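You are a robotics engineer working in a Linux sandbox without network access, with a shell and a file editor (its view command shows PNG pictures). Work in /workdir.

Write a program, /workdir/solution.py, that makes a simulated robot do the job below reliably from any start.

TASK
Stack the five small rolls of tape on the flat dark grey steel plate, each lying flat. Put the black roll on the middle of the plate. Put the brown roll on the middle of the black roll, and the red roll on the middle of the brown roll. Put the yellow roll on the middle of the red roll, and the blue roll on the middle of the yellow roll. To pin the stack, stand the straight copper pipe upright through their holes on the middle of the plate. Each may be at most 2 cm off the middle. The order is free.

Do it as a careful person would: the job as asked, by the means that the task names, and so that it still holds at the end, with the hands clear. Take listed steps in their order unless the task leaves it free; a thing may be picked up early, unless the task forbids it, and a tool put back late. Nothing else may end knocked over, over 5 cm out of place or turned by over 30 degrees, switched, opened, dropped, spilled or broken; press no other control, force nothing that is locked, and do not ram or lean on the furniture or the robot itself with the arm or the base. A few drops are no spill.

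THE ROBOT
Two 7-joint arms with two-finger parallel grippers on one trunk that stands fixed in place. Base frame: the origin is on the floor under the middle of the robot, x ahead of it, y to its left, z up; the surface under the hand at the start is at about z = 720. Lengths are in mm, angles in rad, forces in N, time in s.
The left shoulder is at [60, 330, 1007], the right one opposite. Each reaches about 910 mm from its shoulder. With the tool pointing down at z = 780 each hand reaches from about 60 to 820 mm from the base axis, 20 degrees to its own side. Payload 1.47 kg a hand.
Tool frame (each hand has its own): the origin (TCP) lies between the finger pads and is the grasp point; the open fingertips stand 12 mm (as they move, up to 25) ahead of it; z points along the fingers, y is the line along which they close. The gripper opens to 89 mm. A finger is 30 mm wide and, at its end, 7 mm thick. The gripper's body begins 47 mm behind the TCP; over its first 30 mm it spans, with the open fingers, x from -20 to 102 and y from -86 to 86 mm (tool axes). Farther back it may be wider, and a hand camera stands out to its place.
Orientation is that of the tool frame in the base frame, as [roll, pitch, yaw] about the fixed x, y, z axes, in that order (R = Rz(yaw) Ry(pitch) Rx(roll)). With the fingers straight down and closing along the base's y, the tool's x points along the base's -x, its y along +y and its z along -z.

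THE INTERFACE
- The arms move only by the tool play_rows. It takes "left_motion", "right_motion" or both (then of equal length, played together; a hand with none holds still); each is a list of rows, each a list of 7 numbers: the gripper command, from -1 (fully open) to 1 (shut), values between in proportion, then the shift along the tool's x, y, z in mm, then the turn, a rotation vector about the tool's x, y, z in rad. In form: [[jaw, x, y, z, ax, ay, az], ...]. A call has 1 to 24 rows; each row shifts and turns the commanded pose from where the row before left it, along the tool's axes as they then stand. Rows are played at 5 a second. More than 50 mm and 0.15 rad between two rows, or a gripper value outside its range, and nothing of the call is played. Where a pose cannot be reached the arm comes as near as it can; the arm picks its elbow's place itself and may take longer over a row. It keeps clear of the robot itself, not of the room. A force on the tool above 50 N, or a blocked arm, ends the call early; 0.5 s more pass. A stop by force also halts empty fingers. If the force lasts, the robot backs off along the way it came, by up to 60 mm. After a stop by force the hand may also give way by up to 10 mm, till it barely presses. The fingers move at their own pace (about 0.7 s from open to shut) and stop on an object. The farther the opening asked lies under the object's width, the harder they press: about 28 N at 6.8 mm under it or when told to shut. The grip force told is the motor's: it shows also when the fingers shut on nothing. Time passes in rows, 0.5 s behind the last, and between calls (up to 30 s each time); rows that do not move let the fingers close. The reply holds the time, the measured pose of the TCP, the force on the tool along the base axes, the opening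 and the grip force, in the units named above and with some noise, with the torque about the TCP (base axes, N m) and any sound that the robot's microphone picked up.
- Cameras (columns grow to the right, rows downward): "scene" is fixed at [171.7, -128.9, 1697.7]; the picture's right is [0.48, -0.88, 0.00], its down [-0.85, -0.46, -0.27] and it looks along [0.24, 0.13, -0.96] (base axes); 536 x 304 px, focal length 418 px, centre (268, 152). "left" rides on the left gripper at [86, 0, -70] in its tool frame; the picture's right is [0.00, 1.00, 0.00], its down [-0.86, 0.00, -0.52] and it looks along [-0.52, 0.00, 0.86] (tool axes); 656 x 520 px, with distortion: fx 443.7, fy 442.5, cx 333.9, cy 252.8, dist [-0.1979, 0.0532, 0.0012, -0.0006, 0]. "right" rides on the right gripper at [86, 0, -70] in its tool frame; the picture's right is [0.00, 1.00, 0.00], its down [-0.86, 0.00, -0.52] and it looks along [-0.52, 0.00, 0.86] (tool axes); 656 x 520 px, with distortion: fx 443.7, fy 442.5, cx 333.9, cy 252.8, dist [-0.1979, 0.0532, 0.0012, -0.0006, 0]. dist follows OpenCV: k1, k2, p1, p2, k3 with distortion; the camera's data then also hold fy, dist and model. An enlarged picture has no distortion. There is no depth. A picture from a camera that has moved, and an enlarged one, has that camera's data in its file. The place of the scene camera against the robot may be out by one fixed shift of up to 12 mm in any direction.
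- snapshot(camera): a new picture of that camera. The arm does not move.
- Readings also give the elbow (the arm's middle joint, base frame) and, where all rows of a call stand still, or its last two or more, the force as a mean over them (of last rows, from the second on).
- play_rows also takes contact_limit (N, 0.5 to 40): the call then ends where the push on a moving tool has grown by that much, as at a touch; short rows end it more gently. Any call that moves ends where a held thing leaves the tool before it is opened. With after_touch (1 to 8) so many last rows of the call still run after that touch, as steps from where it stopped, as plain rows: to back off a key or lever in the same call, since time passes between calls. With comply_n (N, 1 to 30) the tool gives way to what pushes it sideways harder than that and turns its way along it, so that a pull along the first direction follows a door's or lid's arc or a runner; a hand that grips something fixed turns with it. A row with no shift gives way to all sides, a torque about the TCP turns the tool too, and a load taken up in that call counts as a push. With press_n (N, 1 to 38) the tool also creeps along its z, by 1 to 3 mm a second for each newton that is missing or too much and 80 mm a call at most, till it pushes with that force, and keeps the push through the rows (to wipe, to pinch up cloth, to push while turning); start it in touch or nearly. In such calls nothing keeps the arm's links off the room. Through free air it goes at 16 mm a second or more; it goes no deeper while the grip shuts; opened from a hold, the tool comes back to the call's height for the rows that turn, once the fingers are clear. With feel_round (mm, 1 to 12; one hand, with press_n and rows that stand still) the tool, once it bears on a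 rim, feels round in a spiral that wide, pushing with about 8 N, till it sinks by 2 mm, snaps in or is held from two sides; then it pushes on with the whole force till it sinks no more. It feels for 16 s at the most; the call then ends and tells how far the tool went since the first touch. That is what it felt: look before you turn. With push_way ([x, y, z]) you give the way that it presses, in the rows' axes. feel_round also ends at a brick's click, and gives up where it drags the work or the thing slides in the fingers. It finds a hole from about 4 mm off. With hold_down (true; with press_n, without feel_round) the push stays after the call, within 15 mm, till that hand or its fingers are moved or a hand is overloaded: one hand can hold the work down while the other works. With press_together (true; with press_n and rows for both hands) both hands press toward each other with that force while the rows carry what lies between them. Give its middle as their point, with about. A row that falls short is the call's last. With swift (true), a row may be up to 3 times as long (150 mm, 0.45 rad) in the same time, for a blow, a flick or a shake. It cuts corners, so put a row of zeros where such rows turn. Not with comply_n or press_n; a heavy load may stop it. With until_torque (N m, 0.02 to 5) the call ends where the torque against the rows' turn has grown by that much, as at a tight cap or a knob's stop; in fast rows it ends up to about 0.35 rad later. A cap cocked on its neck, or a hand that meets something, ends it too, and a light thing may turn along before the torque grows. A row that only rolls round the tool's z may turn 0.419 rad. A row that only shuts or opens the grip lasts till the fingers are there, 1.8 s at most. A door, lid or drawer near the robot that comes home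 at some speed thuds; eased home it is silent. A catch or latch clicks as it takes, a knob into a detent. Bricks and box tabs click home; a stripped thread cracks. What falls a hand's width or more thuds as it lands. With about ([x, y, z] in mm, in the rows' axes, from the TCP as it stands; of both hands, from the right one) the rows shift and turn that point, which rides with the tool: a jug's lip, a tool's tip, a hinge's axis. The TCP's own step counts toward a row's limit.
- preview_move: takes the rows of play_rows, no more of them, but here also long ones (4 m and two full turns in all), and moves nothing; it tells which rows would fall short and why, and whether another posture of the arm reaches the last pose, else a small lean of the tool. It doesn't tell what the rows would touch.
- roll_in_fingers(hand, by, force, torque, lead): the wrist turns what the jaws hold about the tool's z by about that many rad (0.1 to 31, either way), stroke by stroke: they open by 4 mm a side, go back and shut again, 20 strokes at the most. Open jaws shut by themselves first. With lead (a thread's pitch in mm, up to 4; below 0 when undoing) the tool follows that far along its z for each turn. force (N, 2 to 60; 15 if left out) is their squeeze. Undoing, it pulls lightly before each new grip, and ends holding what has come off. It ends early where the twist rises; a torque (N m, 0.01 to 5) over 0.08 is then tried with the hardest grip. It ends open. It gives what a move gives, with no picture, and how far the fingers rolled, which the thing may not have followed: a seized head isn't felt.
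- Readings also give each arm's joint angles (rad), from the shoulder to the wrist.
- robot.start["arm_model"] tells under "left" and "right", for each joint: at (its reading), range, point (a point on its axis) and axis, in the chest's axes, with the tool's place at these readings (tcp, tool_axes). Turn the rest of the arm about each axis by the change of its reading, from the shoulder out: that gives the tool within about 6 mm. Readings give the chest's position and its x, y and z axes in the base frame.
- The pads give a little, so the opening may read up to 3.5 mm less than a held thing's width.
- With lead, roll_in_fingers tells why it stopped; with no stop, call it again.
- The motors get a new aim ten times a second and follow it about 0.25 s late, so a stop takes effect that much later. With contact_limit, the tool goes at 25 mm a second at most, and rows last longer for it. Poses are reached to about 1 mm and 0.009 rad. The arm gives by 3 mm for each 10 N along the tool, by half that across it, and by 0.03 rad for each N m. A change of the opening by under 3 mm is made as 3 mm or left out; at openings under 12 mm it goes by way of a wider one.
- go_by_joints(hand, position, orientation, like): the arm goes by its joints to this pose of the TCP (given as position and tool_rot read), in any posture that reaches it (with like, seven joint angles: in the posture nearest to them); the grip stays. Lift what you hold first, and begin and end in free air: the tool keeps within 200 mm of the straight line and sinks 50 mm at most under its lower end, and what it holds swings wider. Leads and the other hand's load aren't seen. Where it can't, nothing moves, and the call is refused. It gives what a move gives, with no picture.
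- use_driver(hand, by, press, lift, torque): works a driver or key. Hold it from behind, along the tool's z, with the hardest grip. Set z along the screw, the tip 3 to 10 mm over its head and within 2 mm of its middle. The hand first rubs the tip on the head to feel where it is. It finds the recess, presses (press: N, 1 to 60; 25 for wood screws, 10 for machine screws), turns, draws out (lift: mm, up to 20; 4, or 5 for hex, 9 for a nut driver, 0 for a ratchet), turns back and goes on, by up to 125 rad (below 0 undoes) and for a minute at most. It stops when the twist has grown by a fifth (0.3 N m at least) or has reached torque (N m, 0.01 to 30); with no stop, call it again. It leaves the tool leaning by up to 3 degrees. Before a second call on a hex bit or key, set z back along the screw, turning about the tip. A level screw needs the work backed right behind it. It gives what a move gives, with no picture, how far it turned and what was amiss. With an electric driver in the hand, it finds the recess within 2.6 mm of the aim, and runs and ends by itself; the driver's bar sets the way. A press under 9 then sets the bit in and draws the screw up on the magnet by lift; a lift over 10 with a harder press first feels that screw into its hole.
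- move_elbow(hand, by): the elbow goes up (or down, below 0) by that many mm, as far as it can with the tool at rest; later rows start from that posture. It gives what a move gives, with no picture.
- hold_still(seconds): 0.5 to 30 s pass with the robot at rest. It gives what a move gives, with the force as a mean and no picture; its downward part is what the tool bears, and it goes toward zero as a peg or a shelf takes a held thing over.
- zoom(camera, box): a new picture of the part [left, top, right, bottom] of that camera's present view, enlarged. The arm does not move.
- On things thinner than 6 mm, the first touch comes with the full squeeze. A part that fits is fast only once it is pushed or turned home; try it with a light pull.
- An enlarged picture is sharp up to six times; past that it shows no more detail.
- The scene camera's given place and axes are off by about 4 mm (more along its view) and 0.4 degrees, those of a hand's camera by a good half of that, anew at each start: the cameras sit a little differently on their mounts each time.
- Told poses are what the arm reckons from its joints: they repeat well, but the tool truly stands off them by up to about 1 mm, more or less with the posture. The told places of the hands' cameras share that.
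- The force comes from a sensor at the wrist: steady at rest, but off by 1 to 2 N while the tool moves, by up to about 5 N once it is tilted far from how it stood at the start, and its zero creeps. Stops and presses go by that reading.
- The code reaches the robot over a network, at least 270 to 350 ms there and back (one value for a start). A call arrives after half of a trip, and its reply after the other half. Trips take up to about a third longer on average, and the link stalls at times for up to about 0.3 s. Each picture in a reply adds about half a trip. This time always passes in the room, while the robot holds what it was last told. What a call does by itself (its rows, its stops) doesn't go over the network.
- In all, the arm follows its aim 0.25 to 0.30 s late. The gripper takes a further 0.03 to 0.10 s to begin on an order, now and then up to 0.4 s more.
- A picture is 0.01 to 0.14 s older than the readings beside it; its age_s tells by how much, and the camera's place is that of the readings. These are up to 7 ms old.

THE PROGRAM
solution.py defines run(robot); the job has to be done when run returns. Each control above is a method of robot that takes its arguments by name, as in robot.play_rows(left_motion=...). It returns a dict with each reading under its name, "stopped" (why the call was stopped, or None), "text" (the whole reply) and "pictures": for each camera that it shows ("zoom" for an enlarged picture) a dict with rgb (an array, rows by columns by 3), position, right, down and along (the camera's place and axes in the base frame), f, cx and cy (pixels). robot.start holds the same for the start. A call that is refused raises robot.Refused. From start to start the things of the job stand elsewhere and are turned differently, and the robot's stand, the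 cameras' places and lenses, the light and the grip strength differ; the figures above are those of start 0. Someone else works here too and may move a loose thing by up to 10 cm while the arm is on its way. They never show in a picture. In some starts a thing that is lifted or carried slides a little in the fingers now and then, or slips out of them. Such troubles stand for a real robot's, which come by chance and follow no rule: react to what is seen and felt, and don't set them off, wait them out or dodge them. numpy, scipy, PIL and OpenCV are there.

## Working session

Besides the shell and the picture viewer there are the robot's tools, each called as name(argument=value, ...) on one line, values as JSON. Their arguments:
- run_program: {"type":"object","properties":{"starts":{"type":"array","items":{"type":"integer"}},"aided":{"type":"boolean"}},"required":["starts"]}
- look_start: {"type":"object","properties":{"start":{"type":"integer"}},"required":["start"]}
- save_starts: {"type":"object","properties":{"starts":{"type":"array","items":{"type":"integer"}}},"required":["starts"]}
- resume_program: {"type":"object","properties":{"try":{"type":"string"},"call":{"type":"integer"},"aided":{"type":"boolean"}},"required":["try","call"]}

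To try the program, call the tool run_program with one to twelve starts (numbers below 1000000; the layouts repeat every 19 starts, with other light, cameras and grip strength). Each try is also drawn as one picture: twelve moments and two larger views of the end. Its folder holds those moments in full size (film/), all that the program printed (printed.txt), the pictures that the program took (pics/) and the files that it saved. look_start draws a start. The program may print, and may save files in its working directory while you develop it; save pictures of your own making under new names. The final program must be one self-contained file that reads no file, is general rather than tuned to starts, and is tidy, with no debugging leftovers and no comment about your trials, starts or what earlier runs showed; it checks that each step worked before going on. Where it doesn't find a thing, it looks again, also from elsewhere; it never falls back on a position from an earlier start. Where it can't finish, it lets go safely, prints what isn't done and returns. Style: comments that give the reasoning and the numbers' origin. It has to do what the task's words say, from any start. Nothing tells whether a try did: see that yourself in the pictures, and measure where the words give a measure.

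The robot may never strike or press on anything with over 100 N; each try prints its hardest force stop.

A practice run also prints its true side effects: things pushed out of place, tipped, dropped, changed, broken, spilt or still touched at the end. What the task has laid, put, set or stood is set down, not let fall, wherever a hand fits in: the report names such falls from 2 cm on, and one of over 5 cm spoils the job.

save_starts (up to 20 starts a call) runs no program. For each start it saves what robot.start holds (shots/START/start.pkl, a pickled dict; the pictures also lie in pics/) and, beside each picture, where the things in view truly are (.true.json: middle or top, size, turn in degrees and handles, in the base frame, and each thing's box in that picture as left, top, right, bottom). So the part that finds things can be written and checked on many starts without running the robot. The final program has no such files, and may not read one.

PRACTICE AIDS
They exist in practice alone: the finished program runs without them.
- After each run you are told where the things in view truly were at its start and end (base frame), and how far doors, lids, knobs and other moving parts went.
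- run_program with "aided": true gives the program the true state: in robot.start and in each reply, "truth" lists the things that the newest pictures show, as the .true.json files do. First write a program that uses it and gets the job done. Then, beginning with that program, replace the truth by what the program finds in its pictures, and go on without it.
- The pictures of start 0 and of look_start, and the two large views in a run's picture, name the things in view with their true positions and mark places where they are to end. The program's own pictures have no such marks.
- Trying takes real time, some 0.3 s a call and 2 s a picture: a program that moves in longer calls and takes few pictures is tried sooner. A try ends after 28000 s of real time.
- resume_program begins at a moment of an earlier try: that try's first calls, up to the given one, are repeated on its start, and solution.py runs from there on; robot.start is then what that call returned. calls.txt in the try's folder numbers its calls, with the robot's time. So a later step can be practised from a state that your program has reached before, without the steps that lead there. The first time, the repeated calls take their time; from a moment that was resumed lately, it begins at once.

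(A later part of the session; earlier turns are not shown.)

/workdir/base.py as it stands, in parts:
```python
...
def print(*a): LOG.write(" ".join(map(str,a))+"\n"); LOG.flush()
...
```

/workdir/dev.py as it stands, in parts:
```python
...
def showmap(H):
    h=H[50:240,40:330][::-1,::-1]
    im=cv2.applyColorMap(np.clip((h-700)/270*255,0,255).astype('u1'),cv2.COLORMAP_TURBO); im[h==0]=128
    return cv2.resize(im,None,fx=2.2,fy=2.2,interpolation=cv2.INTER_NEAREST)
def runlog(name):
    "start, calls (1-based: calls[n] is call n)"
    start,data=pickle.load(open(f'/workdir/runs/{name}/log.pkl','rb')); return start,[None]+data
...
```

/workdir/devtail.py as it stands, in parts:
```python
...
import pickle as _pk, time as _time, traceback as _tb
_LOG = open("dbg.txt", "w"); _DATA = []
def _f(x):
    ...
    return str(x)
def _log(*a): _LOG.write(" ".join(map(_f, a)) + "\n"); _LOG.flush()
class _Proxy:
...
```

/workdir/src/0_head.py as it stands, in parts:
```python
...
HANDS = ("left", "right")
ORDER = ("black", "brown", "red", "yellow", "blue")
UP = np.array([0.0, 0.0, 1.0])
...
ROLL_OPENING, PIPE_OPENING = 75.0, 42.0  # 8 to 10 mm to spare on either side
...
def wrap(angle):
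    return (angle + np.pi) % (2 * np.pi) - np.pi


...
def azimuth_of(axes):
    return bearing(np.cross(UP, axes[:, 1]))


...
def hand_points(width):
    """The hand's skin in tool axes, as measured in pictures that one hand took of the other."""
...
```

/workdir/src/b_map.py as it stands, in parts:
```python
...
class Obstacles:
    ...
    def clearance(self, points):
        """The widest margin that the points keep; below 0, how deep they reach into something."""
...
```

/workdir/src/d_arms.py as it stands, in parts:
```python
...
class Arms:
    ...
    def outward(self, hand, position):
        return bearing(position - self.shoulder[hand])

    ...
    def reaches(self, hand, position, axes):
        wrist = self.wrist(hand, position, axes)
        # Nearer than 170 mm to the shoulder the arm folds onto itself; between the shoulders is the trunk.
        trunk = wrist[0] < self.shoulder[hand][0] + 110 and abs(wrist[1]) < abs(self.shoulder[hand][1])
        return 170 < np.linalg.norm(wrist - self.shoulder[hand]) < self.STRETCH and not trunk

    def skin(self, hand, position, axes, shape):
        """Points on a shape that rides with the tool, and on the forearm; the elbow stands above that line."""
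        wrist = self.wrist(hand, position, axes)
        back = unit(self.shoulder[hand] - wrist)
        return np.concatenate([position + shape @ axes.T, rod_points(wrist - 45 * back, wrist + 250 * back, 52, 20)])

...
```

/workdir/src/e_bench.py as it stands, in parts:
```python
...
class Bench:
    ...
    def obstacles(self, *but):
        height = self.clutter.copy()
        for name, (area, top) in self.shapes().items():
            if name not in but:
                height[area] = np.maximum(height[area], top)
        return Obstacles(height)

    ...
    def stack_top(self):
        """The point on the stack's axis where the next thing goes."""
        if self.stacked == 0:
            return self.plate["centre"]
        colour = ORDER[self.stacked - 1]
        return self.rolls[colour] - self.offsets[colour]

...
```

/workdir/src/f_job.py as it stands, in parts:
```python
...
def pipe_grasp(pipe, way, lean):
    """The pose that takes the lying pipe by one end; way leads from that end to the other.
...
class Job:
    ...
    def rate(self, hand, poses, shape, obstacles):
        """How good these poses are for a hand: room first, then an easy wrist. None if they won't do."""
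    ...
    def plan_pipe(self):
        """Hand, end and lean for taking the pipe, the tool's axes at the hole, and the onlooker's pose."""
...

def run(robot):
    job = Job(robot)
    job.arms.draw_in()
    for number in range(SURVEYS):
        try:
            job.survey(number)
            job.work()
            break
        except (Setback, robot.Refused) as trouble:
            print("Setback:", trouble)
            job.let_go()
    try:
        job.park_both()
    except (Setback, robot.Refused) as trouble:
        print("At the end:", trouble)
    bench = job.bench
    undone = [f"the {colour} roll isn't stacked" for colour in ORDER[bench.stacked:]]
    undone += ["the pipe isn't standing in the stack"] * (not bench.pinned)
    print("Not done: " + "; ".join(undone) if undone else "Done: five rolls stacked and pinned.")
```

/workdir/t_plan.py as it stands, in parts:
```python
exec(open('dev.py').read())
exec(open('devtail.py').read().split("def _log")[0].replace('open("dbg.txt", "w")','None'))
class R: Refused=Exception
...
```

View /workdir/runs/009_start4/film.png

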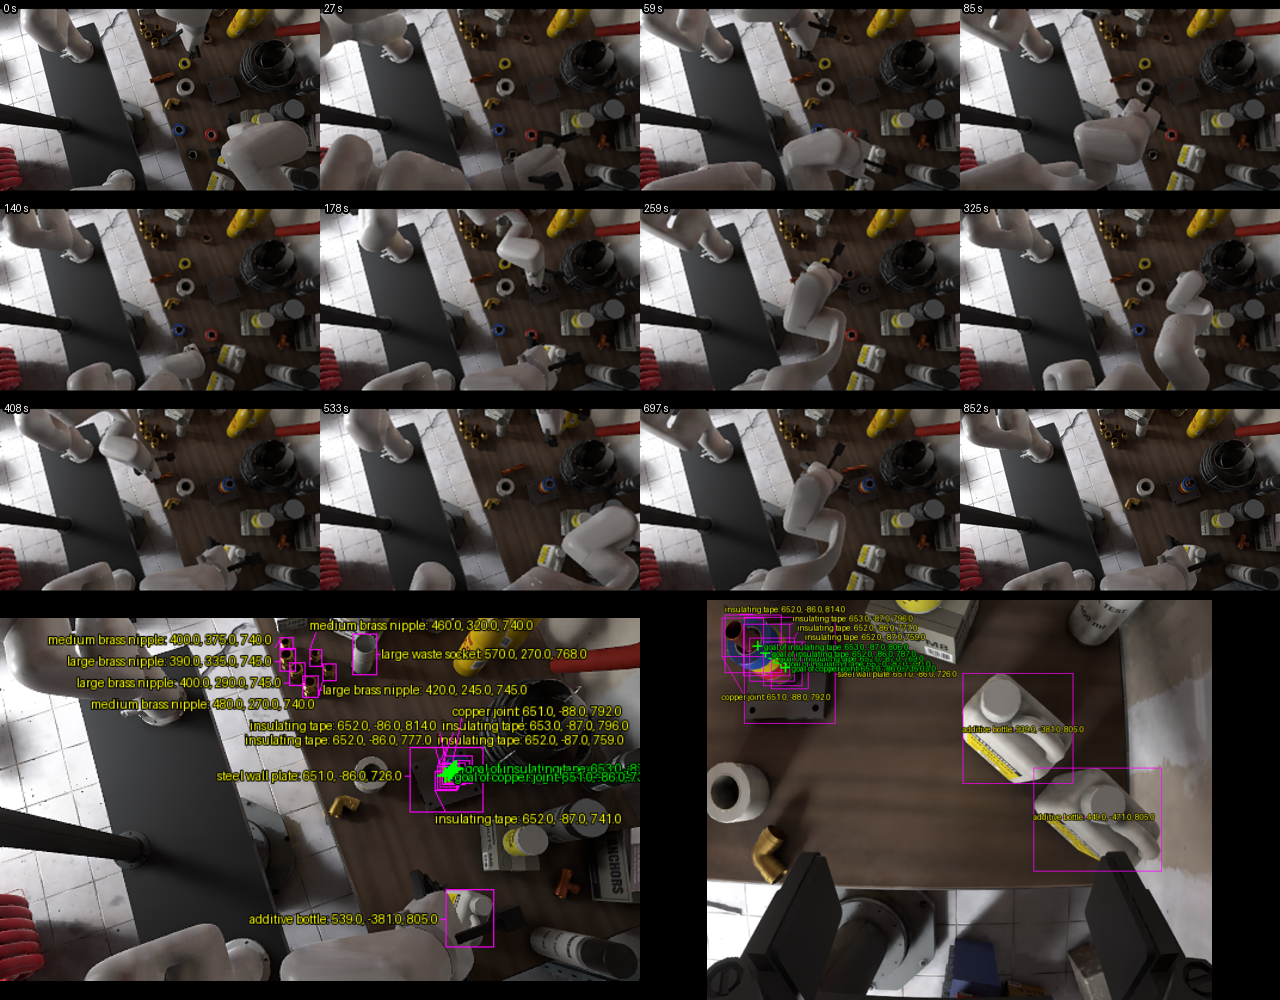

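```bash
cd /workdir && sed -n 113,190p runs/009_start4/dbg.txt | sed 's/{left:.*//' | cut -c1-420
```

```text
   STOP call 188 stopped in row 8 (right hand): the force on the tool changed by as much as 
  394 lower (right, 10.00, 1.00) -> 6.10
   pic 81 call 191 right
  398 sight_roll (., blue) -> {centre:[651.9, -85.6, 823.0], axis:[0.0, 0.0, 1.0], radius:17.92, excess:0.07, support:1.00, colour:blue} TRUE [652.0, -86.0, 814.0] 0
  398 set_roll_down (right, blue, [652.3, -86.2, 804.8], az22/lean10) -> [-0.44, 0.59, 0.0]
  403 travel (right, [440.0, -330.0, 1060.0], az0/lean31) -> None j [0.03, -0.76, -0.02, 2.62, -0.03, 0.74, 0.02] elbow 1256
  403 plan_pipe () -> (left, [-1.0, 0.0, -0.0], -0.26, az-5/lean75, ([636.2, -266.8, 995.7], az85/lean77))
  408 travel (left, [360.3, 70.2, 841.1], az-0/lean15) -> None j [0.06, -0.17, 0.72, 2.65, -0.17, 0.44, 0.94] elbow 1302
   pic 82 call 194 left
  411 travel (left, [447.4, 69.9, 794.5], az-0/lean-15) -> None j [0.01, 0.46, 0.56, 2.02, -0.12, 0.96, 0.64] elbow 1249
  416 lower (left, 46.57, 5.00) -> -0.93
  417 take (left, pipe, 22.00, [447.4, 69.9, 749.5], az-0/lean-15, arr) -> True
   STOP call 199 stopped in row 9 (left hand): the held thing left the tool; the commanded p
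 ! travel (left, [597.4, 69.9, 749.5], az-0/lean-15) -> the pipe isn't held as it should be
  423 let_go () -> None
  428 travel (left, [440.0, 330.0, 1060.0], az0/lean31) -> None j [-0.14, -0.76, 0.12, 2.62, 0.14, 0.74, -0.11] elbow 1255
  470 survey (2) -> None {blue:[652.2, -86.1, 823.0], black:[652.1, -86.2, 750.2], brown:[651.8, -86.1, 768.4], red:[651.5, -85.8, 786.6], yellow:[652.6, -85.9, 804.8]} {centre:[651.8, -85.8, 732.0], turn:3.11, score:3.93} {centre:[555.4, 55.9, 731.0], axis:[1.0, 0.02, 0.0]} 5 front 712.00 
  505 travel (left, [440.0, 330.0, 1060.0], az0/lean31) -> None j [0.54, -0.83, -0.44, 2.59, -0.54, 0.84, 0.41] elbow 1239
  506 straighten (left) -> None j [0.0, -0.75, 0.0, 2.62, 0.0, 0.74, -0.0] [-101.9, 330.0, 1256.0]
  510 travel (right, [440.0, -330.0, 1060.0], az0/lean31) -> None j [-0.55, -0.85, 0.45, 2.59, 0.55, 0.85, -0.43] elbow 1236
  511 straighten (right) -> None j [0.0, -0.76, 0.0, 2.62, 0.0, 0.74, 0.0] [-102.9, -330.0, 1256.0]
 ! plan_pipe () -> no hand can get at the pipe
  511 let_go () -> None
  554 survey (3) -> None {blue:[652.2, -85.8, 823.0], black:[651.9, -86.0, 750.2], brown:[651.6, -85.9, 768.4], red:[651.3, -85.6, 786.6], yellow:[652.4, -85.8, 804.8]} {centre:[651.6, -85.7, 732.0], turn:3.11, score:3.93} {centre:[556.0, 56.0, 731.0], axis:[1.0, 0.01, 0.0]} 5 front 712.00 
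  588 travel (left, [440.0, 330.0, 1060.0], az0/lean31) -> None j [0.74, -0.91, -0.57, 2.57, -0.72, 0.94, 0.56] elbow 1221
  590 straighten (left) -> None j [-0.0, -0.76, 0.0, 2.62, 0.0, 0.74, -0.01] [-103.1, 329.9, 1256.1]
  594 travel (right, [440.0, -330.0, 1060.0], az0/lean31) -> None j [-0.68, -0.89, 0.53, 2.58, 0.67, 0.91, -0.52] elbow 1227
  596 straighten (right) -> None j [0.0, -0.76, -0.0, 2.62, -0.0, 0.74, 0.0] [-103.1, -329.9, 1255.9]
  596 plan_pipe () -> (left, [-1.0, -0.01, -0.0], -0.26, az-5/lean75, ([636.5, -267.0, 995.7], az85/lean77))
  600 travel (left, [521.1, 55.5, 841.1], az1/lean15) -> None j [0.08, 0.31, 0.49, 2.14, -0.55, 0.56, 1.0] elbow 1272
   pic 131 call 284 left
  604 travel (left, [608.5, 57.6, 794.5], az1/lean-15) -> None j [0.12, 0.95, 0.49, 1.19, -0.28, 1.32, 0.6] elbow 1140
  608 lower (left, 45.97, 5.00) -> 0.27
  610 take (left, pipe, 22.00, [608.5, 57.6, 749.5], az1/lean-15, arr) -> True
  612 travel (left, [608.5, 57.6, 749.5], az1/lean-15) -> None j [0.13, 0.94, 0.48, 1.19, -0.26, 1.32, 0.6] elbow 1142
   STOP call 290 stopped in row 9 (left hand): the held thing left the tool; the commanded p
   NOTE call 290 heard: thud
 ! travel (left, [633.8, -84.8, 966.6], az-5/lean75) -> the pipe isn't held as it should be
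  618 let_go () -> None
  623 travel (left, [440.0, 330.0, 1060.0], az0/lean31) -> None j [0.03, -0.76, -0.02, 2.62, -0.03, 0.74, 0.03] elbow 1256
  663 survey (4) -> None {blue:[652.3, -85.7, 823.0], black:[651.9, -85.8, 750.2], brown:[651.6, -85.8, 768.4], red:[651.2, -85.4, 786.6], yellow:[652.4, -85.6, 804.8]} {centre:[651.5, -85.5, 732.0], turn:3.11, score:3.94} {centre:[649.9, 23.8, 731.0], axis:[-0.99, 0.14, 0.0]} 5 front 712.00 
  698 travel (left, [440.0, 330.0, 1060.0], az0/lean31) -> None j [0.72, -0.9, -0.55, 2.57, -0.7, 0.93, 0.54] elbow 1223
  699 straighten (left) -> None j [0.0, -0.76, 0.0, 2.62, 0.0, 0.74, -0.0] [-102.9, 329.9, 1255.8]
  703 travel (right, [440.0, -330.0, 1060.0], az0/lean31) -> None j [-2.35, 0.94, 2.54, 2.56, -0.76, 0.97, 0.58] elbow 1215
  709 straighten (right) -> None j [-0.02, -0.75, 0.02, 2.62, 0.02, 0.74, -0.01] [-102.0, -326.0, 1255.9]
  709 plan_pipe () -> (right, [0.99, -0.14, -0.0], -0.38, az52/lean68, ([509.1, 24.5, 995.7], az-38/lean77))
 ! travel (right, [684.6, 19.0, 841.1], az172/lean15) -> the right hand didn't get to [685.  19. 841.]
  709 let_go () -> None
  750 survey (5) -> None {blue:[652.2, -86.0, 823.0], black:[652.0, -86.5, 750.2], brown:[651.8, -86.4, 768.4], red:[651.4, -86.1, 786.6], yellow:[652.5, -86.2, 804.8]} {centre:[651.7, -86.2, 732.0], turn:3.11, score:3.93} {centre:[649.4, 23.2, 731.0], axis:[-0.99, 0.14, 0.0]} 5 front 712.00 
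  784 travel (left, [440.0, 330.0, 1060.0], az0/lean31) -> None j [0.71, -0.9, -0.55, 2.57, -0.69, 0.92, 0.54] elbow 1225
  786 straighten (left) -> None j [0.0, -0.75, 0.0, 2.61, -0.0, 0.74, 0.0] [-102.0, 330.0, 1257.1]
  789 travel (right, [440.0, -330.0, 1060.0], az0/lean31) -> None j [-0.58, -0.85, 0.46, 2.58, 0.58, 0.86, -0.44] elbow 1236
  791 straighten (right) -> None j [-0.0, -0.76, 0.0, 2.62, 0.0, 0.74, -0.0] [-103.2, -330.0, 1256.0]
  791 plan_pipe () -> (left, [0.99, -0.14, -0.0], 0.38, az100/lean-68, ([474.0, -117.7, 995.7], az10/lean77))
  796 travel (left, [614.8, 28.1, 841.1], az-8/lean15) -> None j [0.22, 0.55, 0.34, 1.76, -0.45, 0.64, 0.68] elbow 1230
   pic 180 call 375 left
  799 travel (left, [593.4, 31.7, 795.3], az-8/lean22) -> None j [0.34, 0.54, 0.18, 1.96, -0.67, 0.36, 0.94] elbow 1232
  802 lower (left, 45.80, 5.00) -> 0.40
  804 take (left, pipe, 22.00, [593.4, 31.7, 750.3], az-8/lean22, arr) -> True
  806 travel (left, [593.4, 31.7, 750.3], az-8/lean22) -> None j [0.35, 0.56, 0.16, 1.95, -0.67, 0.35, 0.95] elbow 1229
  813 travel (left, [649.5, -67.1, 968.0], az100/lean-68) -> None j [-0.13, 0.67, 0.7, 1.64, 1.19, 0.62, 1.14] elbow 1213
  816 travel (right, [474.0, -117.7, 995.7], az10/lean77) -> None j [-0.88, -0.68, 1.59, 2.89, 0.34, -0.83, 0.58] elbow 1234
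   pic 181 call 386 right
  821 measure_held_pipe (., 20.00) -> ([655.7, -99.1, 853.8], [0.02, -0.13, -0.99]) ([41.5, 0.0, 43.5], [0.87, -0.0, 0.5]) (TRUE, [654.0, -91.0, 913.0], 8)
   pic 182 call 390 right
  826 measure_held_pipe (., 6.00) -> ([652.2, -86.6, 853.1], [-0.0, -0.01, -1.0]) ([41.5, 0.0, 43.5], [0.86, -0.0, 0.51]) (TRUE, [652.0, -86.0, 913.0], 1)
  834 lower (left, 109.14, 4.00) -> -1.56
   STOP call 393 stopped in row 13 (left hand): the force on the tool changed by as much as 
  838 lower (left, 22.00, 1.20) -> 11.50
   pic 183 call 396 right
  845 travel (right, [440.0, -330.0, 1060.0], az0/lean31) -> None j [-0.01, -0.75, 0.01, 2.62, 0.01, 0.74, -0.0] elbow 1257
  852 travel (left, [440.0, 330.0, 1060.0], az0/lean31) -> None j [0.04, -0.75, -0.03, 2.62, -0.04, 0.74, 0.03] elbow 1256
end 851.60 calls 399 pics 183
```

```bash
cd /workdir && sed -n 6,50p runs/009_start8/dbg.txt | sed 's/{left:.*//' | cut -c1-330; echo; sed -n 100,140p runs/009_start12/dbg.txt | cut -c1-330
```

```text
   85 survey (0) -> None {black:[354.6, -324.5, 738.2], brown:[642.4, 184.8, 738.2], red:[537.7, -229.5, 738.2], yellow:[556.2, 176.1, 738.2], blue:[412.6, -189.4, 738.2]} {centre:[569.2, 57.1, 732.0], turn:1.61, score:3.94} {centre:[343.7, 69.2, 731.0], axis:[1.0, -0.0, 0.0]} 0 front 668.00 
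  120 travel (left, [440.0, 330.0, 1060.0], az0/lean31) -> None j [0.59, -0.85, -0.47, 2.58, -0.58, 0.87, 0.45] elbow 1236
  121 straighten (left) -> None j [0.0, -0.75, -0.0, 2.62, 0.0, 0.74, -0.01] [-101.9, 330.0, 1257.0]
  125 travel (right, [440.0, -330.0, 1060.0], az0/lean31) -> None j [-0.43, -0.81, 0.35, 2.61, 0.43, 0.8, -0.32] elbow 1244
  126 straighten (right) -> None j [0.0, -0.76, -0.0, 2.62, -0.0, 0.74, 0.0] [-102.8, -331.0, 1256.1]
  126 plan_roll (black, [569.2, 57.1, 732.0]) -> (left, 0.35, -1.15, -0.49)
  134 travel (left, [354.6, -324.5, 792.1], az-66/lean20) -> None j [0.76, 0.93, 0.52, 1.4, -0.68, 0.62, 0.38] elbow 1145
   pic 37 call 68 left
  134 sight_roll (., black) -> {centre:[424.8, -324.6, 738.2], axis:[0.0, 0.0, 1.0], radius:17.79, excess:-0.14, support:0.96, colour:black} TRUE [426.0, -325.0, 729.0] 0
  141 travel (left, [440.0, 330.0, 1060.0], az0/lean31) -> None j [-0.02, -0.76, 0.03, 2.62, 0.02, 0.74, -0.01] elbow 1256
  141 plan_roll (black, [569.2, 57.1, 732.0]) -> (right, -0.17, 2.63, 0.65)
  150 travel (right, [424.8, -324.6, 790.6], az151/lean-10) -> None j [0.57, -0.05, -0.57, 2.74, -0.38, 0.31, -2.27] elbow 1302
   pic 38 call 73 right
  150 sight_roll (., black) -> {centre:[425.8, -325.1, 738.2], axis:[0.0, 0.0, 1.0], radius:17.79, excess:-0.21, support:1.00, colour:black} TRUE [426.0, -325.0, 729.0] 0
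  155 lower (right, 45.22, 5.00) -> -0.98
  157 take (right, black roll, 58.00, [425.8, -325.1, 745.6], az151/lean-10, arr) -> True
  162 travel (right, [525.4, 23.8, 842.6], az37/lean-10) -> None j [0.97, 0.7, -0.44, 1.46, 0.29, 1.23, -0.17] elbow 1201
   pic 39 call 78 right
  162 measure_held_roll (.) -> 2.89 mid [-2.4, 1.0, 7.9] tilt 0.98 world [522.9, 20.8, 825.0] (TRUE, [525.0, 23.0, 826.0], 0) w 58.10
   pic 40 call 83 right
  170 measure_held_roll (.) -> 0.11 mid [-2.3, 1.1, 8.0] tilt 0.81 world [569.2, 57.3, 746.4] (TRUE, [571.0, 60.0, 748.0], 0) w 58.10
   STOP call 84 stopped in row 10 (right hand): the force on the tool changed by as much as
  173 lower (right, 10.00, 1.00) -> 3.80
   pic 41 call 87 right
  177 sight_roll (., black) -> {centre:[571.3, 58.4, 750.2], axis:[0.0, 0.0, 1.0], radius:17.86, excess:-0.15, support:1.00, colour:black} TRUE [572.0, 60.0, 741.0] 0
  177 set_roll_down (right, black, [569.2, 57.1, 732.0], az37/lean-10) -> [2.1, 1.35, 0.0]
  182 travel (right, [440.0, -330.0, 1060.0], az0/lean31) -> None j [0.65, -0.89, -0.51, 2.58, -0.65, 0.9, 0.5] elbow 1228
  184 straighten (right) -> None j [0.0, -0.75, 0.0, 2.62, -0.0, 0.74, 0.0] [-102.0, -329.9, 1255.9]
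  184 plan_roll (black, [569.2, 57.1, 732.0]) -> (left, 0.35, -0.49, -0.49)
  189 travel (left, [571.3, 58.4, 804.1], az-28/lean20) -> None j [0.26, 0.44, 0.21, 2.11, -0.31, 0.26, 0.24] elbow 1250
   pic 42 call 91 left
  189 sight_roll (., black) -> {centre:[571.2, 59.8, 750.2], axis:[0.0, 0.0, 1.0], radius:17.91, excess:-0.02, support:1.00, colour:black} TRUE [572.0, 60.0, 741.0] 0
  194 lower (left, 45.65, 5.00) -> -0.35
  196 take (left, black roll, 58.00, [571.2, 59.8, 759.1], az-28/lean20, arr) -> True
  198 travel (left, [520.7, 83.1, 844.1], az-28/lean20) -> None j [0.16, 0.2, 0.31, 2.33, -0.21, 0.28, 0.16] elbow 1284
   pic 43 call 96 left
  198 measure_held_roll (.) -> 0.50 mid [-3.5, 0.5, 8.1] tilt 0.22 world [521.6, 83.0, 827.2] (TRUE, [522.0, 83.0, 827.0], 0) w 57.70
   STOP call 97 stopped in row 7 (left hand): the held thing left the tool; the commanded p
   NOTE call 97 heard: thud
   STOP call 100 stopped in row 2 (left hand): the force on the tool passed its limit at 52 
 ! set_roll_down (left, black, [569.2, 57.1, 732.0], az-28/lean20) -> the black roll isn't held as it should be
  209 let_go () -> None
  214 travel (left, [440.0, 330.0, 1060.0], az0/lean31) -> None j [-0.06, -0.75, 0.05, 2.62, 0.05, 0.74, -0.04] elbow 1256
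  251 survey (1) -> None {black:[588.2, 68.6, 750.2], brown:[642.5, 184.8, 738.2], red:[537.7, -229.5, 738.2], yellow:[556.2, 176.0, 738.2], blue:[412.7, -189.6, 738.2]} {centre:[569.1, 56.7, 732.0], turn:1.61, score:3.93} {centre:[344.2, 69.5, 731.0], axis:[-1.0, -0.0, 0.0]} 0 front 668.00 
  285 travel (left, [440.0, 330.0, 1060.0], az0/lean31) -> None j [0.44, -0.81, -0.36, 2.6, -0.44, 0.8, 0.34] elbow 1245

  275 lower (left, 10.00, 1.00) -> 6.00
   pic 57 call 145 left
  278 sight_roll (., blue) -> {centre:[603.4, 0.7, 823.0], axis:[0.0, 0.0, 1.0], radius:17.88, excess:0.06, support:1.00, colour:blue} TRUE [603.0, 2.0, 814.0] 0
  278 set_roll_down (left, blue, [602.9, 1.0, 804.8], az-31/lean20) -> [0.44, -0.37, 0.0]
  283 travel (left, [440.0, 330.1, 1060.0], az0/lean31) -> None j [-0.08, -0.76, 0.07, 2.61, 0.08, 0.75, -0.06] elbow 1256
  283 plan_pipe () -> (right, [1.0, -0.0, 0.0], -0.38, az91/lean68, ([421.7, -3.3, 995.7], az1/lean77))
  292 travel (right, [380.0, 67.4, 841.1], az180/lean15) -> None j [1.21, 0.46, -0.45, 1.84, 0.42, 1.11, -2.58] elbow 1249
   pic 58 call 149 right
  295 travel (right, [289.6, 69.7, 795.3], az180/lean-22) -> None j [1.92, 0.3, -0.78, 2.41, -0.4, 0.39, -1.6] elbow 1275
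  299 lower (right, 42.90, 5.00) -> 0.00
  303 take (right, pipe, 22.00, [289.6, 69.7, 750.3], az180/lean-22, arr) -> False
  312 travel (right, [440.0, -329.9, 1060.0], az0/lean31) -> None j [0.59, -0.87, -0.47, 2.6, -0.6, 0.86, 0.46] elbow 1232
  314 straighten (right) -> None j [0.0, -0.76, 0.0, 2.62, 0.0, 0.74, 0.0] [-103.1, -330.0, 1256.0]
  314 plan_pipe () -> (left, [1.0, -0.0, 0.0], -0.26, az-91/lean75, ([421.7, 4.9, 995.7], az-1/lean77))
  323 travel (left, [380.4, 69.5, 841.1], az180/lean15) -> None j [0.93, 0.16, -0.32, 2.21, 0.24, 1.02, -2.69] elbow 1288
   pic 59 call 161 left
   pic 60 call 163 left
  334 travel (left, [440.0, 330.1, 1060.0], az0/lean31) -> None j [-0.07, -0.76, 0.06, 2.61, 0.07, 0.75, -0.05] elbow 1256
  334 plan_pipe () -> (right, [1.0, -0.07, -0.0], -0.38, az91/lean68, ([421.7, -3.3, 995.7], az1/lean77))
  342 travel (right, [431.9, 40.4, 841.1], az176/lean15) -> None j [0.97, 0.48, -0.3, 1.77, 0.35, 1.13, -2.56] elbow 1244
   pic 61 call 168 right
  346 travel (right, [342.4, 48.3, 795.3], az176/lean-22) -> None j [1.59, 0.27, -0.58, 2.38, -0.5, 0.41, -1.58] elbow 1277
  349 lower (right, 46.80, 5.00) -> -0.50
  350 take (right, pipe, 22.00, [342.4, 48.3, 750.3], az176/lean-22, arr) -> True
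  353 travel (right, [447.6, 48.3, 750.3], az176/lean-22) -> None j [1.38, 0.3, -0.55, 2.15, -0.31, 0.51, -1.95] elbow 1273
  359 travel (right, [604.0, -17.8, 969.5], az91/lean68) -> None j [0.53, 0.48, -0.41, 1.77, 1.49, 1.35, -2.17] elbow 1244
  364 travel (left, [421.7, -3.3, 995.7], az1/lean77) -> None j [0.55, -0.1, 0.58, 2.48, -1.68, 1.08, 2.38] elbow 1303
   pic 62 call 179 left
  368 measure_held_pipe (., 20.00) -> ([603.0, 6.1, 853.5], [-0.01, 0.06, -1.0]) ([-44.6, 0.0, 40.1], [-0.91, 0.0, 0.42]) (TRUE, [603.0, 3.0, 915.0], 3)
   pic 63 call 184 left
  374 measure_held_pipe (., 6.00) -> ([603.7, 0.5, 853.4], [0.0, -0.01, -1.0]) ([-44.5, -0.0, 40.2], [-0.91, -0.0, 0.41]) (TRUE, [603.0, 2.0, 915.0], 0)
  382 lower (right, 109.42, 4.00) -> 0.12
   STOP call 187 stopped in row 17 (right hand): the force on the tool changed by as much as
  386 lower (right, 22.00, 1.20) -> 8.00
   pic 64 call 190 left
  393 travel (left, [440.0, 330.1, 1060.0], az0/lean31) -> None j [0.72, -0.91, -0.55, 2.57, -0.71, 0.94, 0.55] elbow 1222
  395 straighten (left) -> None j [-0.0, -0.75, 0.0, 2.62, -0.0, 0.74, -0.0] [-101.9, 329.7, 1257.1]
  400 travel (right, [440.0, -329.9, 1060.0], az0/lean31) -> None j [-0.27, -0.78, 0.22, 2.62, 0.28, 0.76, -0.21] elbow 1251
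  402 straighten (right) -> None j [0.0, -0.76, -0.0, 2.62, -0.0, 0.74, 0.0] [-103.0, -331.0, 1256.0]
end 401.50 calls 194 pics 64
```

```bash
cd /workdir && cat > /tmp/a.py <<'EOF'
exec(open('dev.py').read())
for run,ns in (('009_start4',[84,85,198,199,288,289,290]),('009_start8',[95,97,98,99,100])):
    st,C=runlog(run)
    for n in ns:
        name,k,r=C[n]; 
        h='left'
        rows=k.get(h+'_motion',[])
        print(run,n,name,len(rows),r['t'],r.get(h+'_position'),r.get(h+'_gripper_width'),r.get(h+'_grip_force'),r.get(h+'_contact_force'),str(r['stopped'])[:200])
        if r['stopped'] and rows: print(np.round(rows[:12],2))
EOF
python3 /tmp/a.py
```

```text
009_start4 84 play_rows 1 172.8 [679.7, 187.4, 747.7] 57.7 27.6 [-0.1, 0.0, 0.1] None
009_start4 85 play_rows 13 175.8 [607.3, -52.6, 822.4] 0.0 20.5 [-0.1, 0.3, -0.5] stopped in row 11 (left hand): the held thing left the tool; the commanded pose is now the measured one
[[ 1.000e+00  1.285e+01  0.000e+00 -3.531e+01  0.000e+00 -0.000e+00
   0.000e+00]
 [ 1.000e+00  0.000e+00  0.000e+00  0.000e+00  0.000e+00  0.000e+00
   0.000e+00]
 [ 1.000e+00 -1.201e+01  2.885e+01 -4.370e+00 -3.000e-02  0.000e+00
   9.000e-02]
 [ 1.000e+00 -9.470e+00  2.991e+01 -3.450e+00 -3.000e-02  0.000e+00
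   9.000e-02]
 [ 1.000e+00 -6.840e+00  3.070e+01 -2.500e+00 -3.000e-02 -0.000e+00
   9.000e-02]
 [ 1.000e+00 -9.500e-01  3.124e+01 -1.034e+01 -3.000e-02  0.000e+00
   9.000e-02]
 [ 1.000e+00  1.760e+00  3.152e+01 -9.360e+00 -3.000e-02  0.000e+00
   9.000e-02]
 [ 1.000e+00  4.490e+00  3.153e+01 -8.360e+00 -3.000e-02 -0.000e+00
   9.000e-02]
 [ 1.000e+00  7.200e+00  3.127e+01 -7.380e+00 -3.000e-02  0.000e+00
   9.000e-02]
 [ 1.000e+00  6.670e+00  3.075e+01  2.430e+00 -3.000e-02 -0.000e+00
   9.000e-02]
 [ 1.000e+00  0.000e+00  0.000e+00  0.000e+00  0.000e+00  0.000e+00
   0.000e+00]
 [ 1.000e+00  0.000e+00  0.000e+00  0.000e+00 -0.000e+00 -0.000e+00
   0.000e+00]]
009_start4 198 play_rows 1 417.1 [446.9, 70.0, 748.9] 22.0 27.5 [-0.1, 0.0, 0.5] None
009_start4 199 play_rows 9 419.9 [596.8, 70.5, 787.2] 0.0 22.6 [0.0, 0.0, 0.3] stopped in row 9 (left hand): the held thing left the tool; the commanded pose is now the measured one
[[  1.    -9.78  -0.13 -36.82  -0.     0.     0.  ]
 [  1.     0.     0.     0.     0.     0.     0.  ]
 [  1.    28.85   0.1   -7.66  -0.    -0.    -0.  ]
 [  1.    28.86   0.13  -7.63  -0.    -0.    -0.  ]
 [  1.    28.85   0.15  -7.64  -0.    -0.    -0.  ]
 [  1.    28.85   0.17  -7.65  -0.    -0.    -0.  ]
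 [  1.    28.83   0.19  -7.71  -0.    -0.    -0.  ]
 [  1.     0.     0.     0.     0.     0.     0.  ]
 [  1.     0.     0.     0.     0.     0.     0.  ]]
009_start4 288 play_rows 1 610.0 [608.7, 57.5, 750.1] 21.5 28.4 [-0.3, -0.6, 0.2] None
009_start4 289 play_rows 6 612.3 [610.3, 57.6, 798.8] 21.5 27.5 [-0.2, -0.1, -0.4] None
009_start4 290 play_rows 19 614.9 [622.4, -2.9, 884.0] 0.0 23.1 [0.0, -0.2, 0.1] stopped in row 9 (left hand): the held thing left the tool; the commanded pose is now the measured one
[[ 1.000e+00 -5.100e+00  0.000e+00 -1.903e+01  0.000e+00  0.000e+00
   0.000e+00]
 [ 1.000e+00  0.000e+00  0.000e+00  0.000e+00  0.000e+00  0.000e+00
   0.000e+00]
 [ 1.000e+00 -2.970e+00  1.021e+01 -1.709e+01  0.000e+00  1.100e-01
   1.000e-02]
 [ 1.000e+00 -6.400e-01  1.020e+01 -1.522e+01  0.000e+00  1.100e-01
   1.000e-02]
 [ 1.000e+00  1.270e+00  1.019e+01 -1.197e+01 -0.000e+00  1.100e-01
   1.000e-02]
 [ 1.000e+00  2.350e+00  1.018e+01 -7.240e+00 -0.000e+00  1.100e-01
   1.000e-02]
 [ 1.000e+00  2.420e+00  1.016e+01 -2.660e+00 -0.000e+00  1.100e-01
   1.000e-02]
 [ 1.000e+00  4.840e+00  1.016e+01 -9.000e+00 -0.000e+00  1.100e-01
   1.000e-02]
 [ 1.000e+00  6.700e+00  1.015e+01 -1.024e+01 -0.000e+00  1.100e-01
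   1.000e-02]
 [ 1.000e+00  7.880e+00  1.013e+01 -9.380e+00 -0.000e+00  1.100e-01
   1.000e-02]
 [ 1.000e+00  8.940e+00  1.012e+01 -8.380e+00 -1.000e-02  1.100e-01
   1.000e-02]
 [ 1.000e+00  2.577e+01  1.016e+01 -2.435e+01 -1.000e-02  1.100e-01
   1.000e-02]]
009_start8 95 play_rows 8 198.2 [522.3, 83.2, 845.0] 57.7 28.2 [0.0, 0.2, -0.2] None
009_start8 97 play_rows 12 201.2 [571.6, 57.2, 827.7] 0.0 22.5 [-0.1, 0.4, -0.1] stopped in row 7 (left hand): the held thing left the tool; the commanded pose is now the measured one
[[ 1.   13.04 -0.13  4.75  0.    0.    0.  ]
 [ 1.   13.04 -0.13  4.75  0.    0.    0.  ]
 [ 1.   13.04 -0.13  4.75  0.    0.    0.  ]
 [ 1.   13.04 -0.13  4.75  0.    0.    0.  ]
 [ 1.    0.    0.    0.    0.    0.    0.  ]
 [ 1.   -4.57  0.   12.56  0.    0.    0.  ]
 [ 1.   -4.57  0.   12.56  0.    0.    0.  ]
 [ 1.   -4.57  0.   12.56  0.    0.    0.  ]
 [ 1.   -4.57  0.   12.56  0.    0.    0.  ]
 [ 1.   -4.57  0.   12.56  0.    0.    0.  ]
 [ 1.   -4.57  0.   12.56  0.    0.    0.  ]
 [ 1.    0.    0.    0.    0.    0.    0.  ]]
009_start8 98 play_rows 5 203.1 [574.5, 53.8, 778.0] 0.0 22.4 [-0.2, 0.2, 18.8] None
009_start8 99 play_rows 2 204.4 [574.7, 53.7, 777.7] 0.0 22.2 [-0.9, -0.4, 36.1] None
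009_start8 100 play_rows 2 205.7 [575.7, 53.7, 778.2] 0.0 23.0 [0.6, 0.2, 2.5] stopped in row 2 (left hand): the force on the tool passed its limit at 52 N (the readings are from after the stop); the commanded pose is now the measured one
[[  1.   -10.45  -0.92  10.69   0.    -0.02   0.  ]
 [  1.     0.     0.     0.     0.     0.     0.  ]]
```

```bash
cd /workdir && rm -rf src_009 && cp -r src src_009 && ls runs/009_start4 && cat > replay.py <<'EOF'
"replay a logged run with the sources it was made with; dump the bench after each survey"
import sys,glob,pickle
src,run=sys.argv[1:3]
exec(''.join(open(f).read()+'\n\n' for f in sorted(glob.glob(src+'/*.py'))).replace('def run(robot)','def run_(robot)'))
start,data=pickle.load(open(f'runs/{run}/log.pkl','rb'))
class R:
    class Refused(Exception): pass
    def __init__(s): s.start=start; s.n=0
    def __getattr__(s,name):
        def call(**k):
            nm,kk,r=data[s.n]; s.n+=1; assert nm==name,(s.n,nm,name); return r
        return call
r=R(); sv=Job.survey
def survey(self,number):
    sv(self,number); b=self.bench
    pickle.dump((dict(vars(b),calibration=b.calibration.error),self.misses,start),open(f'/tmp/bench_{run}_{number}.pkl','wb')); print('survey',number,'call',r.n,flush=True)
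Job.survey=survey
run_(r)
EOF
time python3 replay.py src_009 009_start4
```

```text
calls.txt
dbg.txt
film
film.png
log.pkl
pics
printed.txt
solution.py
survey 0 call 62
Setback: the brown roll isn't held as it should be
survey 1 call 125
Setback: the pipe isn't held as it should be
survey 2 call 238
Setback: no hand can get at the pipe
survey 3 call 278
Setback: the pipe isn't held as it should be
survey 4 call 329
Setback: the right hand didn't get to [685.  19. 841.]
survey 5 call 369
Done: five rolls stacked and pinned.
real	4m47.289s
user	4m48.196s
sys	0m9.991s
```

```bash
cd /workdir && cat >> dev.py <<'EOF'
class _R: Refused=Exception
def load_job(name):
    d,misses,start=pickle.load(open(f'/tmp/bench_{name}.pkl','rb')); _R.start=start; job=Job(_R); job.knows_ceiling=True
    job.bench.calibration.error=d.pop('calibration'); vars(job.bench).update(d); return job
EOF
cat > /tmp/a.py <<'EOF'
exec(open('dev.py').read())
exec(open('devtail.py').read().split("def _log")[0].replace('open("dbg.txt", "w")','None'))
ims=[]
for k in (0,2,3):
    job=load_job(f'009_start4_{k}'); b=job.bench
    ims.append(showmap(b.obstacles().grown[0])[:,150:500])
    if k==0:
        for c in ORDER: b.rolls[c]=b.stack_top()+18.2*UP; b.offsets[c]=np.zeros(3); b.stacked+=1
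    shape=hand_points(PIPE_OPENING); ob=b.obstacles('pipe')
    print(k,b.pipe)
    for hand,sign in itertools.product(HANDS,(1,-1)):
        out=[]
        for deg in (-30,-22,-15,22,35,50):
            p,a,u=pipe_grasp(b.pipe,sign*b.pipe['axis'],np.radians(deg)); sk=job.arms.skin(hand,p,a,shape)
            r=job.rate(hand,[(p,a)],shape,ob)
            out.append('%d:%s/c%.0f/tw%.0f/%d'%(deg,None if r is None else round(r,1),ob.clearance(sk),np.degrees(abs(wrap(azimuth_of(a)-job.arms.outward(hand,p)))),job.arms.reaches(hand,p,a)))
        print(hand,sign,out)
cv2.imwrite('pics/m.png',np.hstack(ims))
EOF
python3 /tmp/a.py
```

```text
0 {'centre': array([395.21942617,  69.93508831, 731.        ]), 'axis': array([ 0.99992867, -0.01194346,  0.        ])}
left 1 ['-30:14.6/c22/tw138/1', '-22:14.6/c22/tw138/1', '-15:14.6/c22/tw138/1', '22:17.9/c22/tw42/1', '35:17.9/c22/tw43/1', '50:None/c22/tw43/0']
left -1 ['-30:-1.1/c0/tw33/1', '-22:-1.2/c0/tw33/1', '-15:2.4/c3/tw33/1', '22:-5.1/c0/tw147/1', '35:-5.1/c0/tw147/1', '50:-12.4/c-5/tw147/1']
right 1 ['-30:15.1/c22/tw124/1', '-22:15.1/c22/tw124/1', '-15:15.1/c22/tw124/1', '22:17.5/c22/tw56/1', '35:17.4/c22/tw56/1', '50:None/c22/tw56/0']
right -1 ['-30:-1.8/c0/tw46/1', '-22:-1.6/c0/tw46/1', '-15:2.0/c3/tw46/1', '22:-4.7/c0/tw134/1', '35:-6.0/c0/tw134/1', '50:None/c-5/tw134/0']
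2 {'centre': array([555.41741013,  55.88468454, 731.        ]), 'axis': array([0.99972791, 0.02332629, 0.        ])}
left 1 ['-30:None/c-40/tw146/1', '-22:None/c-40/tw147/1', '-15:None/c-40/tw147/1', '22:None/c-40/tw33/1', '35:None/c-39/tw34/1', '50:None/c-35/tw34/1']
left -1 ['-30:None/c-21/tw28/0', '-22:None/c-21/tw28/1', '-15:None/c-21/tw28/1', '22:None/c-21/tw152/1', '35:None/c-22/tw152/0', '50:None/c-17/tw153/0']
right 1 ['-30:None/c-40/tw140/1', '-22:None/c-40/tw140/1', '-15:None/c-40/tw140/1', '22:None/c-40/tw40/1', '35:None/c-39/tw40/1', '50:None/c-35/tw40/1']
right -1 ['-30:None/c-21/tw34/0', '-22:None/c-21/tw34/0', '-15:None/c-21/tw34/0', '22:None/c-21/tw146/0', '35:None/c-22/tw146/0', '50:None/c-17/tw147/0']
3 {'centre': array([556.01998221,  56.00097008, 731.        ]), 'axis': array([0.99990668, 0.01366149, 0.        ])}
left 1 ['-30:None/c-30/tw147/1', '-22:None/c-30/tw147/1', '-15:None/c-30/tw147/1', '22:None/c-30/tw33/1', '35:None/c-30/tw33/1', '50:None/c-29/tw33/1']
left -1 ['-30:None/c22/tw27/0', '-22:15.3/c22/tw27/1', '-15:17.3/c22/tw27/1', '22:None/c22/tw153/1', '35:None/c22/tw153/0', '50:None/c-53/tw153/0']
right 1 ['-30:None/c-30/tw139/1', '-22:None/c-30/tw140/1', '-15:None/c-30/tw140/1', '22:None/c-30/tw40/1', '35:None/c-30/tw41/1', '50:None/c-29/tw41/1']
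right -1 ['-30:None/c22/tw34/0', '-22:None/c22/tw34/0', '-15:None/c22/tw34/0', '22:None/c22/tw146/0', '35:None/c22/tw146/0', '50:None/c-53/tw146/0']
```

View /workdir/pics/m.png

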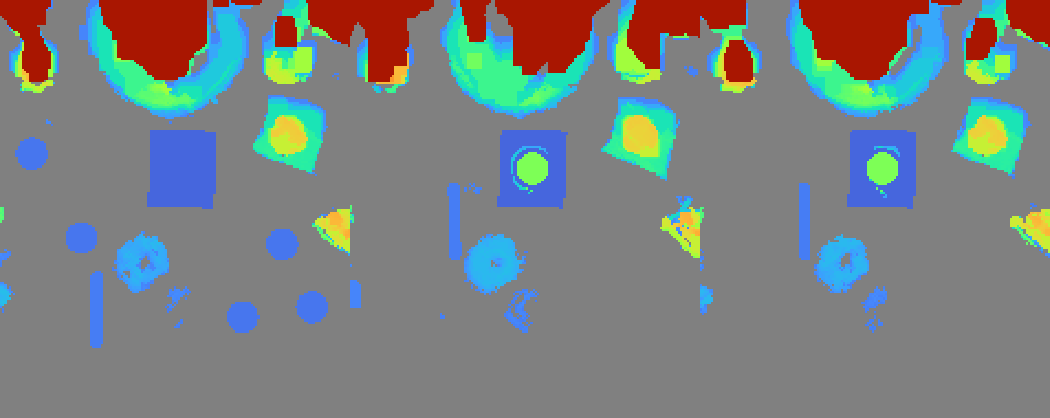

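```bash
cd /workdir && cat > /tmp/a.py <<'EOF'
exec(open('dev.py').read())
exec(open('devtail.py').read().split("def _log")[0].replace('open("dbg.txt", "w")','None'))
ims=[]
for k in (0,1):
    job=load_job(f'009_start4_{k}'); b=job.bench
    ims.append(showmap(b.obstacles().grown[0])[:,100:550])
    for c in ORDER[b.stacked:]: b.rolls[c]=b.stack_top()+18.2*UP; b.offsets[c]=np.zeros(3); b.stacked+=1
    shape=hand_points(PIPE_OPENING); ob=b.obstacles('pipe')
    print(k,b.pipe)
    for hand,sign in itertools.product(HANDS,(1,-1)):
        out=[]
        for deg in (-30,-22,-15,22,35,50):
            p,a,u=pipe_grasp(b.pipe,sign*b.pipe['axis'],np.radians(deg)); sk=job.arms.skin(hand,p,a,shape)
            r=job.rate(hand,[(p,a)],shape,ob)
            out.append('%d:%s/c%.0f/tw%.0f/%d'%(deg,None if r is None else round(r,1),ob.clearance(sk),np.degrees(abs(wrap(azimuth_of(a)-job.arms.outward(hand,p)))),job.arms.reaches(hand,p,a)))
        print(hand,sign,out)
    print(_f(job.plan_pipe()))
cv2.imwrite('pics/m.png',np.hstack(ims))
EOF
python3 /tmp/a.py
```

```text
0 {'centre': array([395.21942617,  69.93508831, 731.        ]), 'axis': array([ 0.99992867, -0.01194346,  0.        ])}
left 1 ['-30:14.6/c22/tw138/1', '-22:14.6/c22/tw138/1', '-15:14.6/c22/tw138/1', '22:17.9/c22/tw42/1', '35:17.9/c22/tw43/1', '50:None/c22/tw43/0']
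left -1 ['-30:-1.1/c0/tw33/1', '-22:-1.2/c0/tw33/1', '-15:2.4/c3/tw33/1', '22:-5.1/c0/tw147/1', '35:-5.1/c0/tw147/1', '50:-12.4/c-5/tw147/1']
right 1 ['-30:15.1/c22/tw124/1', '-22:15.1/c22/tw124/1', '-15:15.1/c22/tw124/1', '22:17.5/c22/tw56/1', '35:17.4/c22/tw56/1', '50:None/c22/tw56/0']
right -1 ['-30:-1.8/c0/tw46/1', '-22:-1.6/c0/tw46/1', '-15:2.0/c3/tw46/1', '22:-4.7/c0/tw134/1', '35:-6.0/c0/tw134/1', '50:None/c-5/tw134/0']
(left, [1.0, -0.01, 0.0], -0.38, az-80/lean68, ([472.7, -116.7, 995.7], az10/lean77))
1 {'centre': array([395.30128226,  70.11402176, 731.        ]), 'axis': array([ 0.99999715, -0.00238707,  0.        ])}
left 1 ['-30:14.6/c22/tw137/1', '-22:14.6/c22/tw137/1', '-15:14.6/c22/tw137/1', '22:17.9/c22/tw43/1', '35:17.9/c22/tw43/1', '50:None/c22/tw43/0']
left -1 ['-30:6.0/c6/tw33/1', '-22:6.0/c6/tw33/1', '-15:10.8/c10/tw34/1', '22:2.1/c6/tw147/1', '35:-1.5/c3/tw147/1', '50:-12.7/c-6/tw147/1']
right 1 ['-30:15.1/c22/tw125/1', '-22:15.0/c22/tw125/1', '-15:15.0/c22/tw125/1', '22:17.5/c22/tw55/1', '35:17.5/c22/tw56/1', '50:None/c22/tw56/0']
right -1 ['-30:5.4/c6/tw46/1', '-22:5.6/c6/tw46/1', '-15:10.4/c10/tw46/1', '22:2.5/c6/tw134/1', '35:-2.5/c3/tw134/1', '50:None/c-6/tw135/0']
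(left, [-1.0, 0.0, -0.0], -0.26, az-5/lean75, ([635.5, -266.7, 995.7], az85/lean77))
```

View /workdir/pics/m.png

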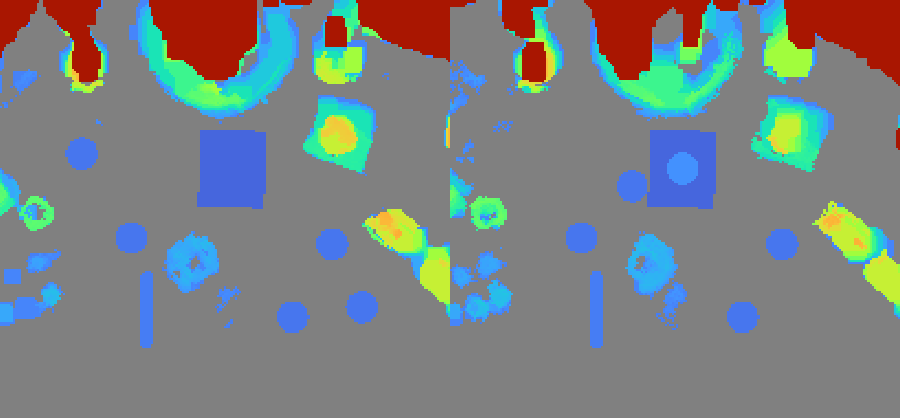

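```bash
cd /workdir && diff -rq src src_009; grep -n "def stack_top" -A8 src/e_bench.py; grep -n "offsets" src/*.py
```

```text
137:    def stack_top(self):
138-        """The point on the stack's axis where the next thing goes."""
139-        if self.stacked == 0:
140-            return self.plate["centre"]
141-        colour = ORDER[self.stacked - 1]
142-        return self.rolls[colour] - self.offsets[colour]
143-
144-    def inward(self, place):
145-        """A step of up to 150 mm away from the bench's front edge that ends well before the stack."""
src/c_find.py:21:    offsets = np.arange(-half, half + step / 2, step)
src/c_find.py:22:    places = np.stack(np.meshgrid(middle[0] + offsets, middle[1] + offsets, [z], indexing="ij"), -1)[:, :, 0]
src/e_bench.py:26:        self.offsets = {}  # colour: how far a stacked roll lies off the stack's axis
src/e_bench.py:105:            place = self.rolls[colour] if shows else middle + self.offsets[colour]
src/e_bench.py:142:        return self.rolls[colour] - self.offsets[colour]
src/f_job.py:443:        bench.offsets[colour] = offset
src/f_job.py:527:        offsets = np.array([bench.offsets[colour] for colour in ORDER])
src/f_job.py:528:        hole = bench.stack_top() + (offsets.min(0) + offsets.max(0)) / 2
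```

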